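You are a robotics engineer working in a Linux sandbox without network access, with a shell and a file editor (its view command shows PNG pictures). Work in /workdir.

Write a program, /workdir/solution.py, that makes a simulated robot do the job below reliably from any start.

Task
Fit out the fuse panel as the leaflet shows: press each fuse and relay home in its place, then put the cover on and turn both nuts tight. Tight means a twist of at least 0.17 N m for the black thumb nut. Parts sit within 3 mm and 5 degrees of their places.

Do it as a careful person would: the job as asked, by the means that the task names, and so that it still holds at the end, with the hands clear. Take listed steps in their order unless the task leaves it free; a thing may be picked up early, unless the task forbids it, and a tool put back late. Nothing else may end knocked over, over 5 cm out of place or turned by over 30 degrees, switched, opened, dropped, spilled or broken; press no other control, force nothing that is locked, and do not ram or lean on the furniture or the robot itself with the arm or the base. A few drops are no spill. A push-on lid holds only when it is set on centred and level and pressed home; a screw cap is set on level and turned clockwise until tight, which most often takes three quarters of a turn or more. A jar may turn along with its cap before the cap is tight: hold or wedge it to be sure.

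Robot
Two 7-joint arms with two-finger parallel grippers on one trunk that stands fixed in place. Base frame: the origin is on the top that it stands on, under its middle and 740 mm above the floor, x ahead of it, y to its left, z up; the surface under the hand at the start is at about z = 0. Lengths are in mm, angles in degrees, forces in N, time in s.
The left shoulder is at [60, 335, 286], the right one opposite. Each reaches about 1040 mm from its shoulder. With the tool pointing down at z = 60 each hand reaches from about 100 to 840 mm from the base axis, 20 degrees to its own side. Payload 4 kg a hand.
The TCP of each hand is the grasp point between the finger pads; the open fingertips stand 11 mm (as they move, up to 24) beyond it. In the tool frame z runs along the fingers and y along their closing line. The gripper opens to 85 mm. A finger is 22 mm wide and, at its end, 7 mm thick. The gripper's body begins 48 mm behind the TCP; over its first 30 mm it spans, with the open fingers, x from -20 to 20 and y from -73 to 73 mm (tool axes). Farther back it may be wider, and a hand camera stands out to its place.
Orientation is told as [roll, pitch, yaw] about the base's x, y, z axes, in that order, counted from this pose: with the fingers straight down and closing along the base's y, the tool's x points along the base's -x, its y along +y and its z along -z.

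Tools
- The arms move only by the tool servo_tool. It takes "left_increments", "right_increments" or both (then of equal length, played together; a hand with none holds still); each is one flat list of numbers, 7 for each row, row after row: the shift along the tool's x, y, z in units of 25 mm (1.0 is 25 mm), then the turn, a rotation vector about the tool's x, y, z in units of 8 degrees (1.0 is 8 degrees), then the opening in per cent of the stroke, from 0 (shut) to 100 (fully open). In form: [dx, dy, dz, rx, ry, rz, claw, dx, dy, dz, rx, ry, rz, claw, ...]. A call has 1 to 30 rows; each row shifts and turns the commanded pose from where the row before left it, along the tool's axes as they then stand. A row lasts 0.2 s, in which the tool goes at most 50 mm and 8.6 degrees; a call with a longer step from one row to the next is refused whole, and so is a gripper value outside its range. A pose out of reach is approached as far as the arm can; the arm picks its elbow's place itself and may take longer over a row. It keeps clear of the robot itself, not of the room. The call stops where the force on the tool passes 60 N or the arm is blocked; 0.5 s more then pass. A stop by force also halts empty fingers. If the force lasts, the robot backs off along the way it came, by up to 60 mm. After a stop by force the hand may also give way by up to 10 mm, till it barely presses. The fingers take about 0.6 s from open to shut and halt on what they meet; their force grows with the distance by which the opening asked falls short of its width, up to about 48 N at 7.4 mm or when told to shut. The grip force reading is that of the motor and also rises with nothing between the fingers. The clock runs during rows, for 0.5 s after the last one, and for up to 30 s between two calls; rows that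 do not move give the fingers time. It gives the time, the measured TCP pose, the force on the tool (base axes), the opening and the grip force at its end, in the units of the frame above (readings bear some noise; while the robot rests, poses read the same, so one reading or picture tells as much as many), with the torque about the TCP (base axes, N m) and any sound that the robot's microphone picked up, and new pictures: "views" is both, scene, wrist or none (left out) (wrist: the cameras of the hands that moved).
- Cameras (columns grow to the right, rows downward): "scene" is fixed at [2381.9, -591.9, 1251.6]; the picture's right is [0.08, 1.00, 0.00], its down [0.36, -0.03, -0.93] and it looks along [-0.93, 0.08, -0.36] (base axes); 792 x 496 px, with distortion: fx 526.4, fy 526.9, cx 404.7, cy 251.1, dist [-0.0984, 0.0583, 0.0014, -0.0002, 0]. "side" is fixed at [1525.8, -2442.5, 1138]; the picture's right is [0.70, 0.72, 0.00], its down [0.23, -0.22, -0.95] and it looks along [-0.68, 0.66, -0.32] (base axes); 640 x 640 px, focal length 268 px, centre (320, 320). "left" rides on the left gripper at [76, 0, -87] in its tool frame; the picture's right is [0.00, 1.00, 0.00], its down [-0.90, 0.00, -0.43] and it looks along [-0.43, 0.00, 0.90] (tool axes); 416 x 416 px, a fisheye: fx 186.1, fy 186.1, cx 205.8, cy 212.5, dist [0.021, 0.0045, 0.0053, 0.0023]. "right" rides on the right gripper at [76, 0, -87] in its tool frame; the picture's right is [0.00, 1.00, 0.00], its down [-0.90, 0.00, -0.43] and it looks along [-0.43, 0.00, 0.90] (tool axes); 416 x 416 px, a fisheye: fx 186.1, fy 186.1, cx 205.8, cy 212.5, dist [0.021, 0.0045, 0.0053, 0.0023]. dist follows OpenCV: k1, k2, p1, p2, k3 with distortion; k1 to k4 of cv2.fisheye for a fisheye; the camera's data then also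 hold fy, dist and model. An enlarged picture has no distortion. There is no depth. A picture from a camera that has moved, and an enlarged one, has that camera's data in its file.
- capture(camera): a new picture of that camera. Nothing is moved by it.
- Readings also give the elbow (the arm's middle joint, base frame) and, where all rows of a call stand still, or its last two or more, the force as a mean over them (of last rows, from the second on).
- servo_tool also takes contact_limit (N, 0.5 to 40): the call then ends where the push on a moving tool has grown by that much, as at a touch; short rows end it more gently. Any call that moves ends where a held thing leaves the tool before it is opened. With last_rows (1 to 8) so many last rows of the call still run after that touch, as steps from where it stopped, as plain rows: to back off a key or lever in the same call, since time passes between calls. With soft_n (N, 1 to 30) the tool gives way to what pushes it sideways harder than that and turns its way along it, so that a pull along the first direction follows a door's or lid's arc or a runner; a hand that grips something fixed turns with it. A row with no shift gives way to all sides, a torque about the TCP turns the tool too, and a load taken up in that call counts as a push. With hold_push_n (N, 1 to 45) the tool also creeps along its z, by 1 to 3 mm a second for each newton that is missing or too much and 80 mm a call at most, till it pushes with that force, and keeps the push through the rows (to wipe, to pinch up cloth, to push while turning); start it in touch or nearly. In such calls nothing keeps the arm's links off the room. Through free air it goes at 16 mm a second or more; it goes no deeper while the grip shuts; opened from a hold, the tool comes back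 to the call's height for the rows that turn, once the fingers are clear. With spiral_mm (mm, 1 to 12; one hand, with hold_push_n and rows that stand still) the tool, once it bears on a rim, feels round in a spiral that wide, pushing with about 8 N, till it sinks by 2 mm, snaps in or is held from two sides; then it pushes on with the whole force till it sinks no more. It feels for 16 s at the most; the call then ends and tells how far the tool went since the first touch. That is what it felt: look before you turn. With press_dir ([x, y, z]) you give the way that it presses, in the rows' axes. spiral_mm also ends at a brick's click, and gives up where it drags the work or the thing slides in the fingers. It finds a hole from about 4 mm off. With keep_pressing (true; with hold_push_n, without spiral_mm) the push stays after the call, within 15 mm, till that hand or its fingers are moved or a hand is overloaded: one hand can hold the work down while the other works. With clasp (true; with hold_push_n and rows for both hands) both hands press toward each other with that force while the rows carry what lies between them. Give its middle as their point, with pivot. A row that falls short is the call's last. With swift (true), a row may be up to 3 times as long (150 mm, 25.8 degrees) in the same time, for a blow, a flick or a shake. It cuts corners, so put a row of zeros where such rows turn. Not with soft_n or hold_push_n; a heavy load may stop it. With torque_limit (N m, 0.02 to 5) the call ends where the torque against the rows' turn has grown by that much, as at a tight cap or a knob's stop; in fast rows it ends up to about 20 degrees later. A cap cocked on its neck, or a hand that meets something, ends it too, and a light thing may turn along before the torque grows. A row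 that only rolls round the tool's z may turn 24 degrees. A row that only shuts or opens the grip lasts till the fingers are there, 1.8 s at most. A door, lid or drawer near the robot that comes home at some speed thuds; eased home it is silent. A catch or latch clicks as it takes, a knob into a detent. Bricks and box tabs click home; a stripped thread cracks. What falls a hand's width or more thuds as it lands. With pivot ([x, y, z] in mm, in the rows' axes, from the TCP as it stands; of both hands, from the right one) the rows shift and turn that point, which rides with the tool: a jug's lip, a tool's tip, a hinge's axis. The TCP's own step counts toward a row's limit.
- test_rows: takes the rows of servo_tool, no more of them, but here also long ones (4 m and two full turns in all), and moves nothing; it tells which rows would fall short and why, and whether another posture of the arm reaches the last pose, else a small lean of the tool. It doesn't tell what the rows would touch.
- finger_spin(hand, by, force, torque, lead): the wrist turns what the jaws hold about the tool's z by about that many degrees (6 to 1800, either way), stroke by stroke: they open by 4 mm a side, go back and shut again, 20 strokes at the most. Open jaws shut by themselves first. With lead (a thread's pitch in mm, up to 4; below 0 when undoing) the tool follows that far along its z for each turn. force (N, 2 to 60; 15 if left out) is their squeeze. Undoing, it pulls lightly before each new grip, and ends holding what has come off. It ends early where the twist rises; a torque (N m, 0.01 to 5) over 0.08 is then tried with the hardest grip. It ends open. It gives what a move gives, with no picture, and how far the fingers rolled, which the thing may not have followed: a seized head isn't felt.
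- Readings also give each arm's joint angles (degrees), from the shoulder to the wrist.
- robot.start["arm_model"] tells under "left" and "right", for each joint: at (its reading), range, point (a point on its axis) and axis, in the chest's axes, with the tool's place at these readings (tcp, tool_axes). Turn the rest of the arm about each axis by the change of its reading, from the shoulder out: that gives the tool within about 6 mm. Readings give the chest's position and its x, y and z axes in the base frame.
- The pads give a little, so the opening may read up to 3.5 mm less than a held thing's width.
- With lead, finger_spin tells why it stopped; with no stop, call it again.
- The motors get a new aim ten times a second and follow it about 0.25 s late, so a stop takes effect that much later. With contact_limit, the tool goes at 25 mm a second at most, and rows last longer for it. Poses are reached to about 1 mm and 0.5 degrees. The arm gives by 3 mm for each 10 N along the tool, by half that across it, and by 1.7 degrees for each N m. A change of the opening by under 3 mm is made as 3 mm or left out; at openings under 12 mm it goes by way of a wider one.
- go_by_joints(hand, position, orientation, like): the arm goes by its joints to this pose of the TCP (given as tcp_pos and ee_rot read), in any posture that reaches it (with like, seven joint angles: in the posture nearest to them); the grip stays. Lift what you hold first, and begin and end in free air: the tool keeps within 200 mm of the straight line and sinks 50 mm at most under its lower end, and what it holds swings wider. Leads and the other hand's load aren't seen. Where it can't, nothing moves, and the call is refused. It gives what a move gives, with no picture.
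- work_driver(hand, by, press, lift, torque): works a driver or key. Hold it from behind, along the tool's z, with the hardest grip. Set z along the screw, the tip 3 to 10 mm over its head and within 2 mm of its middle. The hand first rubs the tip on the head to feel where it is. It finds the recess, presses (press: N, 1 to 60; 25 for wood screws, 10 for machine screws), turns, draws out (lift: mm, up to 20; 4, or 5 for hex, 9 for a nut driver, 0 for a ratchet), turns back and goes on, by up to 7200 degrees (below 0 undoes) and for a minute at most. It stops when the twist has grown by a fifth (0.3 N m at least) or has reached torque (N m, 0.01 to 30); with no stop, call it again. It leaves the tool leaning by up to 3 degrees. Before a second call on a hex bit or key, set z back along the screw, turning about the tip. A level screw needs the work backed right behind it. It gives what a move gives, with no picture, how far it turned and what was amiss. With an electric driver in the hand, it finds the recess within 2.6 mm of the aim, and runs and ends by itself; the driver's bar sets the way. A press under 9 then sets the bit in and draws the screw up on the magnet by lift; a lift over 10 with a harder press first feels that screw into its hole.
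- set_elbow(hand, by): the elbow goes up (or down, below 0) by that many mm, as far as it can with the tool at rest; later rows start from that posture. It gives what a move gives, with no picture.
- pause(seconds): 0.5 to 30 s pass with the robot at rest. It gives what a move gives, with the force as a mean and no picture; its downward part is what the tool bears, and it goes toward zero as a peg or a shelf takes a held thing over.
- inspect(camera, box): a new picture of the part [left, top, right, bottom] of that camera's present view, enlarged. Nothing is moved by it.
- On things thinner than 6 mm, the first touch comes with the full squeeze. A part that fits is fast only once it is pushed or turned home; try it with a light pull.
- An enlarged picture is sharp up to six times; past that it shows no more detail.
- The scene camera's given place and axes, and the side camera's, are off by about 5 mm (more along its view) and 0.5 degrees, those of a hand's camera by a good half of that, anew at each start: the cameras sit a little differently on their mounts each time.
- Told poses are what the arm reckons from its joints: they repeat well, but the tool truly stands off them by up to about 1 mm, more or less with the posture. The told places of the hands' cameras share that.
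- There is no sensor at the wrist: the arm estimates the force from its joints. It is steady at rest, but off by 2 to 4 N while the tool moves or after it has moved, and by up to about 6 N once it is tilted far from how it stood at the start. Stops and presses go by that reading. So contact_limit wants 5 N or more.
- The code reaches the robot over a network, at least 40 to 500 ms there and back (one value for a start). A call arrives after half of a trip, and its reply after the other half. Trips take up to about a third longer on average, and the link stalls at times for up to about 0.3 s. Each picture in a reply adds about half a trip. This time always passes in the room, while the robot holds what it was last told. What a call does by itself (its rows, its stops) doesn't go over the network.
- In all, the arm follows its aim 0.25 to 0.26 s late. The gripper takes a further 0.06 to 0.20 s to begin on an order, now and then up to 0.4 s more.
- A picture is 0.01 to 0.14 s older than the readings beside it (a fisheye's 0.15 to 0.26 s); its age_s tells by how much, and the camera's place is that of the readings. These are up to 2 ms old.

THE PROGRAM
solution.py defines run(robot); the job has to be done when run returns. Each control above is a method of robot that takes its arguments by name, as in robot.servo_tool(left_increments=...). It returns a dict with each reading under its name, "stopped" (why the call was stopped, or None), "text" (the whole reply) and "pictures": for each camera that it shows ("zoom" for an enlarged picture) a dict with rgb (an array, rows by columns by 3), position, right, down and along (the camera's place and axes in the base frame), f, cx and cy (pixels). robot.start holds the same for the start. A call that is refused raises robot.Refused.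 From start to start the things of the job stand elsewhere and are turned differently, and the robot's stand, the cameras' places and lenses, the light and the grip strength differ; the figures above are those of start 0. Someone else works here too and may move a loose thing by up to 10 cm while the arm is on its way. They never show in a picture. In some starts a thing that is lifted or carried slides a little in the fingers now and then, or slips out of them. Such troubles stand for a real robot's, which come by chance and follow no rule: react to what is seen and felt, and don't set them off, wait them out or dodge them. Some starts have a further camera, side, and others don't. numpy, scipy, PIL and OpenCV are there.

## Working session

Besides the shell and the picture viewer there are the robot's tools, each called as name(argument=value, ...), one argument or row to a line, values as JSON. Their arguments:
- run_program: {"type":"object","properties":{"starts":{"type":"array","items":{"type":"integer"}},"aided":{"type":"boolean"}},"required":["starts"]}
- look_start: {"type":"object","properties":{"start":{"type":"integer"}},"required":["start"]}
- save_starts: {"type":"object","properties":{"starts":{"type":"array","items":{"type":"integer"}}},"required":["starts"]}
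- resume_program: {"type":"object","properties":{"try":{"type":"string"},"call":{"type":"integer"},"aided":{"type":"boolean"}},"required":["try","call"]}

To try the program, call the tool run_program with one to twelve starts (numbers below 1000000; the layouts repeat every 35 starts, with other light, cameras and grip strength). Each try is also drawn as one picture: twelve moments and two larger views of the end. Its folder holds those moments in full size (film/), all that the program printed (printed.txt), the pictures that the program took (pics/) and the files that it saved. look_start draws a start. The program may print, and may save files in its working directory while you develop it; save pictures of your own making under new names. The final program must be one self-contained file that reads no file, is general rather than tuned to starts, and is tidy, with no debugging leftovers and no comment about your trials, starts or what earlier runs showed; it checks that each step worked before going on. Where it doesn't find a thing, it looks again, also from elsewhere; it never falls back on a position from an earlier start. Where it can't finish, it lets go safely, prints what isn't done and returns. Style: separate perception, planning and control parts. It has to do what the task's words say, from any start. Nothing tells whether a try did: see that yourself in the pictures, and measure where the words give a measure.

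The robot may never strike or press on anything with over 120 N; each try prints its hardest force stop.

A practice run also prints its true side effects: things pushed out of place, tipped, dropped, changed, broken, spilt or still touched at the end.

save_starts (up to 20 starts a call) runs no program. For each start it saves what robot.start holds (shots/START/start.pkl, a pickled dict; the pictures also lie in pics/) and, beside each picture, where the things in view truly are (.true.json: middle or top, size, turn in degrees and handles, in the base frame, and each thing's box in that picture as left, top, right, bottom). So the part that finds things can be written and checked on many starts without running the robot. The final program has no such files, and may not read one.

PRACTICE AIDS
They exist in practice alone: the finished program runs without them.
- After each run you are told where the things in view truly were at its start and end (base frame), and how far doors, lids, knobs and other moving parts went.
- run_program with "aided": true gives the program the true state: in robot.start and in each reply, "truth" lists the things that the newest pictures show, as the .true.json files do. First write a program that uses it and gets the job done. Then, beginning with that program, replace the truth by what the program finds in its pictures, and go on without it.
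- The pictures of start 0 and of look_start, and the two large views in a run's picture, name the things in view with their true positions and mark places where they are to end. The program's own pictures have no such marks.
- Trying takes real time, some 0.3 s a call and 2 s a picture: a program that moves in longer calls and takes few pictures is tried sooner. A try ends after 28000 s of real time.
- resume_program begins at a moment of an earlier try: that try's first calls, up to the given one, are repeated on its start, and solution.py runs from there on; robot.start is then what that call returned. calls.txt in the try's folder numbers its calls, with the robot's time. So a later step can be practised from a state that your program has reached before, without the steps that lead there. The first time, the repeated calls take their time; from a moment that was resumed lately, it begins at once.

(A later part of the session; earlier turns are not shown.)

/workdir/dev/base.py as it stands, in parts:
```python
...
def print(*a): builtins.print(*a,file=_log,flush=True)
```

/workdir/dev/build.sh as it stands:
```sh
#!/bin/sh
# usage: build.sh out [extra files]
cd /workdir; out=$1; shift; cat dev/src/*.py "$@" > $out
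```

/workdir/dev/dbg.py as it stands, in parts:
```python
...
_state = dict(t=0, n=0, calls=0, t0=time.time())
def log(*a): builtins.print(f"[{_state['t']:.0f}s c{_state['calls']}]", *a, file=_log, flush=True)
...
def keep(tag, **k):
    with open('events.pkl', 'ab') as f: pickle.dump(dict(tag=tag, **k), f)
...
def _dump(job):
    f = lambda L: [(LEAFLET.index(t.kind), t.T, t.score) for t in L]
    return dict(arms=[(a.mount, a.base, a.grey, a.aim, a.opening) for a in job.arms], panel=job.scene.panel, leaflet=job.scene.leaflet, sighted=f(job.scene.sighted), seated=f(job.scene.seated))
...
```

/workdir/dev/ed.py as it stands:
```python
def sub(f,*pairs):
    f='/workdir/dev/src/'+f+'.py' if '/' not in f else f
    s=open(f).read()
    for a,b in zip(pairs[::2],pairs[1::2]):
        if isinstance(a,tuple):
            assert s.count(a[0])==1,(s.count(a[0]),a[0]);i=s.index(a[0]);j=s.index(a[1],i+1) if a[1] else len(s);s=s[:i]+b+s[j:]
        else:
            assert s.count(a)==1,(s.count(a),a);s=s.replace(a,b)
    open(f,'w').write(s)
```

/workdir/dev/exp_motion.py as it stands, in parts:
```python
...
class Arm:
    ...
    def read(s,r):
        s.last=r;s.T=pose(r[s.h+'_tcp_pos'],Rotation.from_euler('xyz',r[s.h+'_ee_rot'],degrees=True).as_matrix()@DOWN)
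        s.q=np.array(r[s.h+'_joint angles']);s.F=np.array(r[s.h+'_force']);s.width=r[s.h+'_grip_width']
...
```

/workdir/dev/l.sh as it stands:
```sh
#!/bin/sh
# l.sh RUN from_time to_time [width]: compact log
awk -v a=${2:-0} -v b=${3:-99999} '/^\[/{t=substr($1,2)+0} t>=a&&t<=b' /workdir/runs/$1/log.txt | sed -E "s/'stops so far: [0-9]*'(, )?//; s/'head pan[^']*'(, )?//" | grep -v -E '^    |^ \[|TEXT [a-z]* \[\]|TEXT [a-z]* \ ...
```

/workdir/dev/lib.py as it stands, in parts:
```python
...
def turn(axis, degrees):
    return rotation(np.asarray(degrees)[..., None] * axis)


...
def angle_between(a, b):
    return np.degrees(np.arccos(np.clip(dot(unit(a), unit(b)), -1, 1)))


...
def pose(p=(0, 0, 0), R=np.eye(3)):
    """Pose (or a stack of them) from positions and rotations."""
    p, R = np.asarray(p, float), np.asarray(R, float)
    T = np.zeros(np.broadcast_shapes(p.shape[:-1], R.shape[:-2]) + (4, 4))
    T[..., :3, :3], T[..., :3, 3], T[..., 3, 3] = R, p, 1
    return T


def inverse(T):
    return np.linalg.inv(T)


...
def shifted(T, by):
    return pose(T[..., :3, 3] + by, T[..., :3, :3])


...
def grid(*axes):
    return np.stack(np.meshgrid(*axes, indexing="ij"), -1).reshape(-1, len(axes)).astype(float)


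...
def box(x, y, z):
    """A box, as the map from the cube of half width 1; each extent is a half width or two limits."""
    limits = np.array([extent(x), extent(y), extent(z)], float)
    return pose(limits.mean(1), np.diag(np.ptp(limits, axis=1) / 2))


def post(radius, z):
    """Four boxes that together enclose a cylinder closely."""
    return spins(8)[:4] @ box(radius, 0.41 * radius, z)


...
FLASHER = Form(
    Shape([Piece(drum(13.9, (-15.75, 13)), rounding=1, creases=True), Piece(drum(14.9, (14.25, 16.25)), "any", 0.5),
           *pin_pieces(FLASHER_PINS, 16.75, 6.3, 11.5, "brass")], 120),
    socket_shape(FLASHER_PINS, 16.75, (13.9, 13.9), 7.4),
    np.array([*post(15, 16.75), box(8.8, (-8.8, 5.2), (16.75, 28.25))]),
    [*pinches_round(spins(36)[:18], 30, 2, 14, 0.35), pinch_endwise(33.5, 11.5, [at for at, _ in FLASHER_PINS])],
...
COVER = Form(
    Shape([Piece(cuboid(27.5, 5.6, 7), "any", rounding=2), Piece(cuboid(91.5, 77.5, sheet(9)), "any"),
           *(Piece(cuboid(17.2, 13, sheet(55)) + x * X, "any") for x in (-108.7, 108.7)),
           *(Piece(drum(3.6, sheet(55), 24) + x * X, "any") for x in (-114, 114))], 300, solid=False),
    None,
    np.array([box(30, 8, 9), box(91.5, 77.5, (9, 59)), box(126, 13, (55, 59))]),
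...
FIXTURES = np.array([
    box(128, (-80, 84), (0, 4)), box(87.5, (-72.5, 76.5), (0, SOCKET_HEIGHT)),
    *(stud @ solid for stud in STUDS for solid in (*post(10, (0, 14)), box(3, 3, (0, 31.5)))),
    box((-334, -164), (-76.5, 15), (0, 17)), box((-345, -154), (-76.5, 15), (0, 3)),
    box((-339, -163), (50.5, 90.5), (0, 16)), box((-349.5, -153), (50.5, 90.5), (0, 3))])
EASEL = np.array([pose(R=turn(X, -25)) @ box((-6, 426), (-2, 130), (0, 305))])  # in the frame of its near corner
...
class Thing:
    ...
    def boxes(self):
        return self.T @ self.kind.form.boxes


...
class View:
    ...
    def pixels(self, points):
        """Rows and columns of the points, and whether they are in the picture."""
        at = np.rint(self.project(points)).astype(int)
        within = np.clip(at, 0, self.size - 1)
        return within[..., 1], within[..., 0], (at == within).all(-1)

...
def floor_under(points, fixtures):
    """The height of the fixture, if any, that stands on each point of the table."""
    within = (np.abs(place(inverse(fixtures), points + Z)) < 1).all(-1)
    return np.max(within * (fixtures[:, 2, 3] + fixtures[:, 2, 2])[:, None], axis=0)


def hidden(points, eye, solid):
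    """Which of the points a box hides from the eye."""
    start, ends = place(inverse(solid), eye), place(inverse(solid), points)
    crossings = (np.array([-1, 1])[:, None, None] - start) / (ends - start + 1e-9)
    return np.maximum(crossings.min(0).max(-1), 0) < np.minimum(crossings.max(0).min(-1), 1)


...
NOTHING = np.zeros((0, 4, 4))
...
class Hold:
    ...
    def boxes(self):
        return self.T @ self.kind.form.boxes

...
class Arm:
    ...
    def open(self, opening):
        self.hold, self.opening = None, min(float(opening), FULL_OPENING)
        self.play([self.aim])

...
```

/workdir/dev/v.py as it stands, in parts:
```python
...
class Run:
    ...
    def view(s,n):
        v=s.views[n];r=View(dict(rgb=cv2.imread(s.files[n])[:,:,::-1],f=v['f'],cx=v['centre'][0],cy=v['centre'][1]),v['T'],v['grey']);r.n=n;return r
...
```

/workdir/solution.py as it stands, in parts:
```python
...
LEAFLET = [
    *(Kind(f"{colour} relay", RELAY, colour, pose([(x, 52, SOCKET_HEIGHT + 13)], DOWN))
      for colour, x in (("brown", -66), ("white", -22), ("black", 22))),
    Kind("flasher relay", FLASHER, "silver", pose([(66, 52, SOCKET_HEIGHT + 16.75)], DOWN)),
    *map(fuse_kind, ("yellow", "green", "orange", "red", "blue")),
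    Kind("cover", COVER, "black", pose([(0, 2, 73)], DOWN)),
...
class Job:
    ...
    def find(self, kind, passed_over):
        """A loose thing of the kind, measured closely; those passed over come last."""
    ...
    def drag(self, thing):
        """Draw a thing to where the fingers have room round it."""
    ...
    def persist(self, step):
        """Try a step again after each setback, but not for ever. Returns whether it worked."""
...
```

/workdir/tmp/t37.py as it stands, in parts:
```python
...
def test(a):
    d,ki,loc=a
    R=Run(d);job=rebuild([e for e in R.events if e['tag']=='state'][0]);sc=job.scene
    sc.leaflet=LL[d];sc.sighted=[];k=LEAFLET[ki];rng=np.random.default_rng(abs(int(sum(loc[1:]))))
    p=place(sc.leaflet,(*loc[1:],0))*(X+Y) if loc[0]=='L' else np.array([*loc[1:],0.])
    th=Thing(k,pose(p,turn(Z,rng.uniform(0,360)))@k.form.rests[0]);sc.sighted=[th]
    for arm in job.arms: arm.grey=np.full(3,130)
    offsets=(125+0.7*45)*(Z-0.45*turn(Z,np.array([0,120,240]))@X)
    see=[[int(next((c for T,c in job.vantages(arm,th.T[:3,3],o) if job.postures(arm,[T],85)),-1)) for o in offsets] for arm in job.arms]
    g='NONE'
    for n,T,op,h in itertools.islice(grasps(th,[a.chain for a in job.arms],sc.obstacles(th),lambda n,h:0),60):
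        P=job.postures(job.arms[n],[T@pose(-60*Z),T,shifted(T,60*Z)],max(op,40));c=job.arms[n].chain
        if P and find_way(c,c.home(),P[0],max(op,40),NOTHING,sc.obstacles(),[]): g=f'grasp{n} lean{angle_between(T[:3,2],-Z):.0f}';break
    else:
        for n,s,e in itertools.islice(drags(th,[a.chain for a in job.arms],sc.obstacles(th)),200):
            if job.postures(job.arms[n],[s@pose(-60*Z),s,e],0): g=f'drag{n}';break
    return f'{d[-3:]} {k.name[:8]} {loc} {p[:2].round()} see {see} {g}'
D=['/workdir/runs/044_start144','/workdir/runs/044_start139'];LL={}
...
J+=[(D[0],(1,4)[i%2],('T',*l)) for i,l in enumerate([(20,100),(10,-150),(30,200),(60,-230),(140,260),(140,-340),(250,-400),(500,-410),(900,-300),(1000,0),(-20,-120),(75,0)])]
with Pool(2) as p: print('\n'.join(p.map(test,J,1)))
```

```bash
cd /workdir; cat > tmp/t38.py <<'E'
import re,glob
for d in sorted(glob.glob('runs/0[2-4]*')):
    try: L=open(d+'/log.txt').read().split('\n')
    except: continue
    last=None;ev=None
    for l in L:
        if m:=re.search(r'PICK <([a-z ]*) \[([^]]*)\]',l):
            p=[round(float(x)) for x in m[2].split()[:2]]
            if ev and m[1]==last[0]: print(d[5:],ev,m[1],last[1],[p[0]-last[1][0],p[1]-last[1][1]],end='; ')
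            last=m[1],p;ev=None
        elif 'no longer' in l: ev='gone'
        elif 'shut to 0.0' in l and 'nut' not in l: ev='zero'
E
python tmp/t38.py | cut -c1-2500; echo; dev/l.sh 044_start147 305 335 150 | grep -v TEXT; dev/l.sh 044_start153 1365 1397 150 | grep -v TEXT;  dev/l.sh 044_start147 2120 2135 250
```

```text
021_start14 zero green fuse [245, 132] [195, -136]; 026_start33 zero yellow fuse [541, 111] [55, 12]; 030_start1 zero brown relay [511, -234] [-50, -85]; 030_start33 zero brown relay [606, 55] [79, 6]; 030_start7 zero yellow fuse [368, -180] [20, -2]; 030_start9 zero yellow fuse [175, -299] [-12, -7]; 031_start20 zero orange fuse [566, 77] [61, -4]; 031_start21 zero green fuse [788, -142] [-562, -110]; 031_start21 zero green fuse [804, -140] [18, 1]; 031_start21 zero green fuse [802, -140] [17, 1]; 031_start21 zero green fuse [819, -139] [11, 0]; 031_start21 zero green fuse [809, -116] [12, 0]; 031_start21 zero green fuse [808, -130] [14, 0]; 031_start21 zero green fuse [802, -100] [19, 0]; 031_start21 zero green fuse [800, -99] [16, 0]; 031_start21 zero green fuse [804, -94] [20, 0]; 031_start23 gone black relay [430, 141] [-29, -44]; 032_start62 gone flasher relay [174, -92] [0, 0]; 032_start62 gone flasher relay [174, -92] [1, 0]; 040_start56 zero orange fuse [170, -163] [27, 77]; 040_start97 zero red fuse [242, -134] [51, -79]; 044_start122 gone cover [898, -97] [78, -22]; 044_start147 zero white relay [471, -195] [51, -27]; 044_start149 gone green fuse [130, 58] [97, 9]; 044_start153 zero orange fuse [622, -240] [-76, 48]; 

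[307s c151] press 36 -> True R [463.4 -39.2 55.9] F [-2. -0.8 0.4] w 28.1
[310s c153] ==== FIT white relay [508. -37.9 37. ] real 627 [34. 36. -2. 93. 2. 50 53.] [-8. 14. -1. 86. 0 80 93.]
[321s c163] locate v 68 0.67 [471. -196.] <white relay [470.9 -195.4 14. ] up[-1. 0 -0.01] s=0.56>
[321s c163] PICK <white relay [470.9 -195.4 14. ] up[-1. 0 -0.01] s=0.56> [508. -37.9 37. ]
[330s c167] refine v 71 [-0.08 -0.29 0 0 0 -0.04] 0.62
[331s c168] settle [471.7 -197.1 54.2]
[333s c169] feel [0 0.1 -25.5] 8 -> False R [471.4 -197.1 28.8] F [-1.3 0 0.3] w 42.3
[334s c170] PRINT Setback: the right jaws shut to 0.0 mm on the white relay.
[334s c170] RECOVER
[1365s c749] ==== FIT orange fuse [650.1 -85.8 34.8] real 1768 [31. 48. 5. 69. -4. 62. -116.] [-7. 14. 1. 86. 0 80 82.]
[1380s c759] locate v 156 0.54 [621. -240.] <orange fuse [621.5 -239.6 4.5] up[0 1. -0.] s=0.61>
[1380s c759] PICK <orange fuse [621.5 -239.6 4.5] up[0 1. -0.] s=0.61> [650.1 -85.8 34.8]
[1393s c765] refine v 159 [-0.55 -0.29 0 0 0 -0.01] 0.52
[1394s c766] settle [613.4 -235.8 36.4]
[1395s c767] feel [2.1 -1.1 -8.9] 8 -> False L [615.8 -237. 27.6] F [-0.9 1.8 3.1] w 41.5
[1396s c768] PRINT Setback: the left jaws shut to 0.0 mm on the orange fuse.
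[1396s c768] RECOVER
[2133s c1114] PRINT Setback: the right arm was held up on its way.
[2133s c1114] RECOVER
[2133s c1114] SET_DOWN R
```

```bash
cd /workdir; cat > tmp/e.py <<'E'
from ed import sub
sub('d_plan',
('''        points = grid(np.arange(24, 1100, 6)''','''

def find_way'''),
'''        points = grid(np.arange(-48, 1100, 6), np.arange(-440, 400, 6), [0])
        points[:, 2] = floor_under(points, np.vstack([self.panel @ FIXTURES, TRUNK]))
        points = points[(points[:, 2] < height) & view.pixels(points)[2]]
        for screen in (*MOUNTS, *(NOTHING if self.leaflet is None else self.leaflet @ EASEL)):
            points = points[~hidden(points + 8 * Y, view.T[:3, 3], screen)]
        return points
''',
'''    top = middle + Z / np.abs(inverse(thing.boxes[0])[:3, 2]).max() if form is not FLASHER else middle + 15 * Z
    T = pose(top - touch, R)
''','''    top = {FLASHER: 15 * Z, COVER: -60 * X - 9 * Z}.get(form, Z / np.abs(inverse(thing.boxes[0])[:3, 2]).max())
    T = pose(middle + top - touch, R)
''')
sub('b_models',('''TRUNK = np.array(''','''

@dataclass(eq=False)
class Kind'''),'''MOUNTS = np.vstack([shifted(post(50, (0, 190)), (60, y, 0)) for y in (-330, 330)])
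TRUNK = np.array([*post(50, (0, 70)), box((-100, 73), 28, (68, 105)),
                  pose(105 * Z, turn(Y, -14)) @ box(22, 22, (0, 900)), *MOUNTS])
''')
sub('f_job','(160, -330, 0), (850, 180, 0)','(110, -330, 0), (850, 180, 0)')
E
dev/py tmp/e.py; dev/build.sh dev/lib.py
python - <<'E'
s=open('/workdir/tmp/t37.py').read()
s=s.replace("with Pool(2)","J=[(D[0],-2,('T',x,y)) for x in (990,1020,1050,1070) for y in (-100,0,80)]\nwith Pool(2)").replace("g=f'drag{n}'","g=f'drag{n} {(e-s)[:3,3]} lean{angle_between(s[:3,2],-Z):.0f}'").replace("0.7*45","0.7*177")
open('/workdir/tmp/t39.py','w').write(s)
E
dev/py tmp/t39.py
```

```text
[281.7 149.    0.1]
[208.4 247.6  -0.1]
144 cover ('T', 990, -100) [ 990. -100.] see [[37, 197, 218], [90, 285, 205]] drag0 [-115.9  -31.1    0. ] lean42
144 cover ('T', 990, 0) [990.   0.] see [[50, 199, 247], [50, 247, 199]] drag0 [-115.9   31.1    0. ] lean42
144 cover ('T', 990, 80) [990.  80.] see [[90, 179, 273], [37, 218, 197]] grasp1 lean58
144 cover ('T', 1020, -100) [1020. -100.] see [[49, 200, 247], [113, 294, 217]] drag0 [-115.9  -31.1    0. ] lean42
144 cover ('T', 1020, 0) [1020.    0.] see [[79, 209, 257], [79, 257, 209]] drag0 [-115.9   31.1    0. ] lean55
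144 cover ('T', 1020, 80) [1020.   80.] see [[113, 217, 290], [50, 247, 200]] grasp1 lean58
144 cover ('T', 1050, -100) [1050. -100.] see [[49, 209, 250], [130, 330, 249]] drag0 [-115.9  -31.1    0. ] lean55
144 cover ('T', 1050, 0) [1050.    0.] see [[90, 238, 290], [90, 290, 217]] NONE
144 cover ('T', 1050, 80) [1050.   80.] see [[130, 249, 330], [79, 250, 209]] drag1 [-115.9   31.1    0. ] lean55
144 cover ('T', 1070, -100) [1070. -100.] see [[89, 249, 279], [143, 333, 273]] drag0 [-115.9  -31.1    0. ] lean55
144 cover ('T', 1070, 0) [1070.    0.] see [[129, 249, 294], [119, 294, 249]] NONE
144 cover ('T', 1070, 80) [1070.   80.] see [[143, 255, 333], [89, 290, 249]] NONE
```

```bash
cd /workdir; cat > tmp/x.py <<'E'
def _run(robot):
    job = Job(robot); job.persist(job.prepare); keep('state', calls=_state['calls'], **_dump(job)); log(job.scene.leaflet[:3, 3])
    kind = LEAFLET[-2]
    job.persist(lambda: job.drag(job.find(kind, [])))
    job.find(kind, [])
E
dev/build.sh solution.py dev/dbg.py tmp/x.py
```

```text
(no output)
```

run_program(
  starts=[125,104],
)

```text
start 125: the program ran to its end; ended at 300 s after 158 calls; force stops 0; side effects: none; picture: runs/045_start125/film.png
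truly, at the start (base frame, mm): panel cover middle [971.0, -31.0, 34.0], turned 57.0 degrees; yellow blade fuse middle [437.0, 34.0, 7.0], turned 0.0 degrees; yellow blade fuse middle [151.0, -140.0, 4.0], turned -59.0 degrees; yellow blade fuse middle [204.0, 70.0, 4.0], turned -177.0 degrees; yellow blade fuse middle [280.0, 96.0, 4.0], turned -103.0 degrees; green blade fuse middle [380.0, -7.0, 4.0], turned 177.0 degrees; green blade fuse middle [618.0, -167.0, 4.0], turned -69.0 degrees; green blade fuse middle [243.0, -8.0, 6.0], turned 90.0 degrees; orange blade fuse middle [234.0, -232.0, 4.0], turned -68.0 degrees; orange blade fuse middle [566.0, 83.0, 4.0], turned 91.0 degrees; red blade fuse middle [367.0, -166.0, 4.0], turned 83.0 degrees; blue blade fuse middle [363.0, 125.0, 4.0], turned 127.0 degrees; blue blade fuse middle [498.0, -203.0, 4.0], turned 0.0 degrees; brown relay middle [674.0, 123.0, 14.0], turned -77.0 degrees; white relay middle [294.0, -212.0, 14.0], turned -135.0 degrees; black relay middle [120.0, -3.0, 14.0], turned 0.0 degrees
truly, at the end (base frame, mm): panel cover middle [834.0, -15.0, 34.0], turned 52.0 degrees; yellow blade fuse middle [437.0, 34.0, 7.0], turned 0.0 degrees; yellow blade fuse middle [151.0, -140.0, 4.0], turned -59.0 degrees; yellow blade fuse middle [204.0, 70.0, 4.0], turned -177.0 degrees; yellow blade fuse middle [280.0, 96.0, 4.0], turned -103.0 degrees; green blade fuse middle [380.0, -7.0, 4.0], turned 177.0 degrees; green blade fuse middle [618.0, -167.0, 4.0], turned -69.0 degrees; green blade fuse middle [243.0, -8.0, 6.0], turned 90.0 degrees; orange blade fuse middle [234.0, -232.0, 4.0], turned -68.0 degrees; orange blade fuse middle [566.0, 83.0, 4.0], turned 91.0 degrees; red blade fuse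 middle [367.0, -166.0, 4.0], turned 83.0 degrees; blue blade fuse middle [363.0, 125.0, 4.0], turned 127.0 degrees; blue blade fuse middle [498.0, -203.0, 4.0], turned 0.0 degrees; brown relay middle [674.0, 123.0, 14.0], turned -77.0 degrees; white relay middle [294.0, -212.0, 14.0], turned -135.0 degrees; black relay middle [120.0, -3.0, 14.0], turned 0.0 degrees

start 104: the program ran to its end; ended at 306 s after 143 calls; force stops 0; side effects: none; picture: runs/045_start104/film.png
truly, at the start (base frame, mm): panel cover middle [961.0, 73.0, 34.0], turned -167.0 degrees; yellow blade fuse middle [174.0, -40.0, 4.0], turned -45.0 degrees; yellow blade fuse middle [548.0, 138.0, 4.0], turned -120.0 degrees; yellow blade fuse middle [519.0, -145.0, 4.0], turned 147.0 degrees; yellow blade fuse middle [487.0, 84.0, 4.0], turned -3.0 degrees; green blade fuse middle [449.0, -230.0, 4.0], turned -62.0 degrees; green blade fuse middle [302.0, -218.0, 4.0], turned 153.0 degrees; green blade fuse middle [140.0, -107.0, 4.0], turned -104.0 degrees; orange blade fuse middle [229.0, -117.0, 8.0], turned -97.0 degrees; orange blade fuse middle [326.0, 102.0, 4.0], turned -142.0 degrees; red blade fuse middle [611.0, 60.0, 5.0], turned 88.0 degrees; blue blade fuse middle [473.0, -67.0, 8.0], turned -60.0 degrees; blue blade fuse middle [186.0, 88.0, 4.0], turned 173.0 degrees; brown relay middle [433.0, -37.0, 17.0], turned 0.0 degrees; white relay middle [507.0, -266.0, 14.0], turned 162.0 degrees; black relay middle [611.0, -151.0, 14.0], turned -163.0 degrees
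truly, at the end (base frame, mm): panel cover middle [858.0, 123.0, 34.0], turned -175.0 degrees; yellow blade fuse middle [174.0, -40.0, 4.0], turned -45.0 degrees; yellow blade fuse middle [548.0, 138.0, 4.0], turned -120.0 degrees; yellow blade fuse middle [519.0, -145.0, 4.0], turned 147.0 degrees; yellow blade fuse middle [487.0, 84.0, 4.0], turned -3.0 degrees; green blade fuse middle [449.0, -230.0, 4.0], turned -62.0 degrees; green blade fuse middle [302.0, -218.0, 4.0], turned 153.0 degrees; green blade fuse middle [140.0, -107.0, 4.0], turned -104.0 degrees; orange blade fuse middle [229.0, -117.0, 8.0], turned -97.0 degrees; orange blade fuse middle [326.0, 102.0, 4.0], turned -142.0 degrees; red blade fuse middle [611.0, 60.0, 5.0], turned 88.0 degrees; blue blade fuse middle [473.0, -67.0, 8.0], turned -60.0 degrees; blue blade fuse middle [186.0, 88.0, 4.0], turned 173.0 degrees; brown relay middle [433.0, -37.0, 17.0], turned 0.0 degrees; white relay middle [507.0, -266.0, 14.0], turned 162.0 degrees; black relay middle [611.0, -151.0, 14.0], turned -163.0 degrees
```

```bash
cd /workdir; for s in 125 104; do dev/l.sh 045_start$s 0 2900 150 | head -20; done
```

```text
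[37s c22] cal [-1.49 -0.29 3.81 -0.61 -0.34 0.35] [579.84 -40.17 0 ] -0.27 0.21
[75s c42] cal [-0.41 0.53 2.22 0.12 -0.1 0.64] [579.85 -40.21 0 ] -0.27 0.24
[87s c52] SURVEY
[200s c111] [258.83 233.06 -0.21]
[224s c120] locate v 65 0.41 [971. -32.] <cover [970.4 -30.8 58.5] up[0 0 -1.] s=0.73>
[224s c120] DRAG <cover [970.4 -30.8 58.5] up[0 0 -1.] s=0.73>
[240s c126] settle [904.6 -33.7 84. ]
[242s c127] feel [0 0 -16.] 6 -> True R [905.5 -33.2 76. ] F [-1.5 0.7 0.7] w 0.0
[267s c141] locate v 68 0.80 [903. -49.] <cover [887.7 -57.6 59.2] up[0 0 -1.] s=0.21>
[267s c141] LOOK_ROUND [902.8 -48.9 58.5]
[300s c158] locate v 76 0.37 [833. -14.] <cover [833. -14. 58.7] up[-0.01 0 -1. ] s=0.72>
[41s c22] cal [0.33 2.91 -1.41 0.19 0 -0.14] [579.96 -39.81 0 ] 0.02 0.22
[82s c42] cal [-0.72 -1.72 -1.96 0.27 0.09 -0.46] [580.56 -39.53 0 ] 0.28 0.23
[95s c52] SURVEY
[223s c111] [215.64 248.12 -0.44]
[258s c122] locate v 65 0.40 [957. 75.] <cover [959.8 71.3 58.8] up[0 0 -1.] s=0.61>
[258s c122] DRAG <cover [959.8 71.3 58.8] up[0 0 -1.] s=0.61>
[272s c127] settle [894.4 67.6 84.4]
[274s c128] feel [0 0 -16.] 6 -> False R [895.4 68.1 74.7] F [0.2 -1.3 8.3] w 0.0
[306s c143] locate v 68 0.80 [856. 131.] <cover [857.4 122.2 58.8] up[-0.01 0 -1. ] s=0.67>
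```

```bash
cd /workdir; dev/build.sh dev/lib.py; dev/build.sh solution.py dev/dbg.py; rm -rf keep/041*; df -h /workdir | tail -1
```

```text
/dev/vda        252G  3.6G   78G   5% /
```

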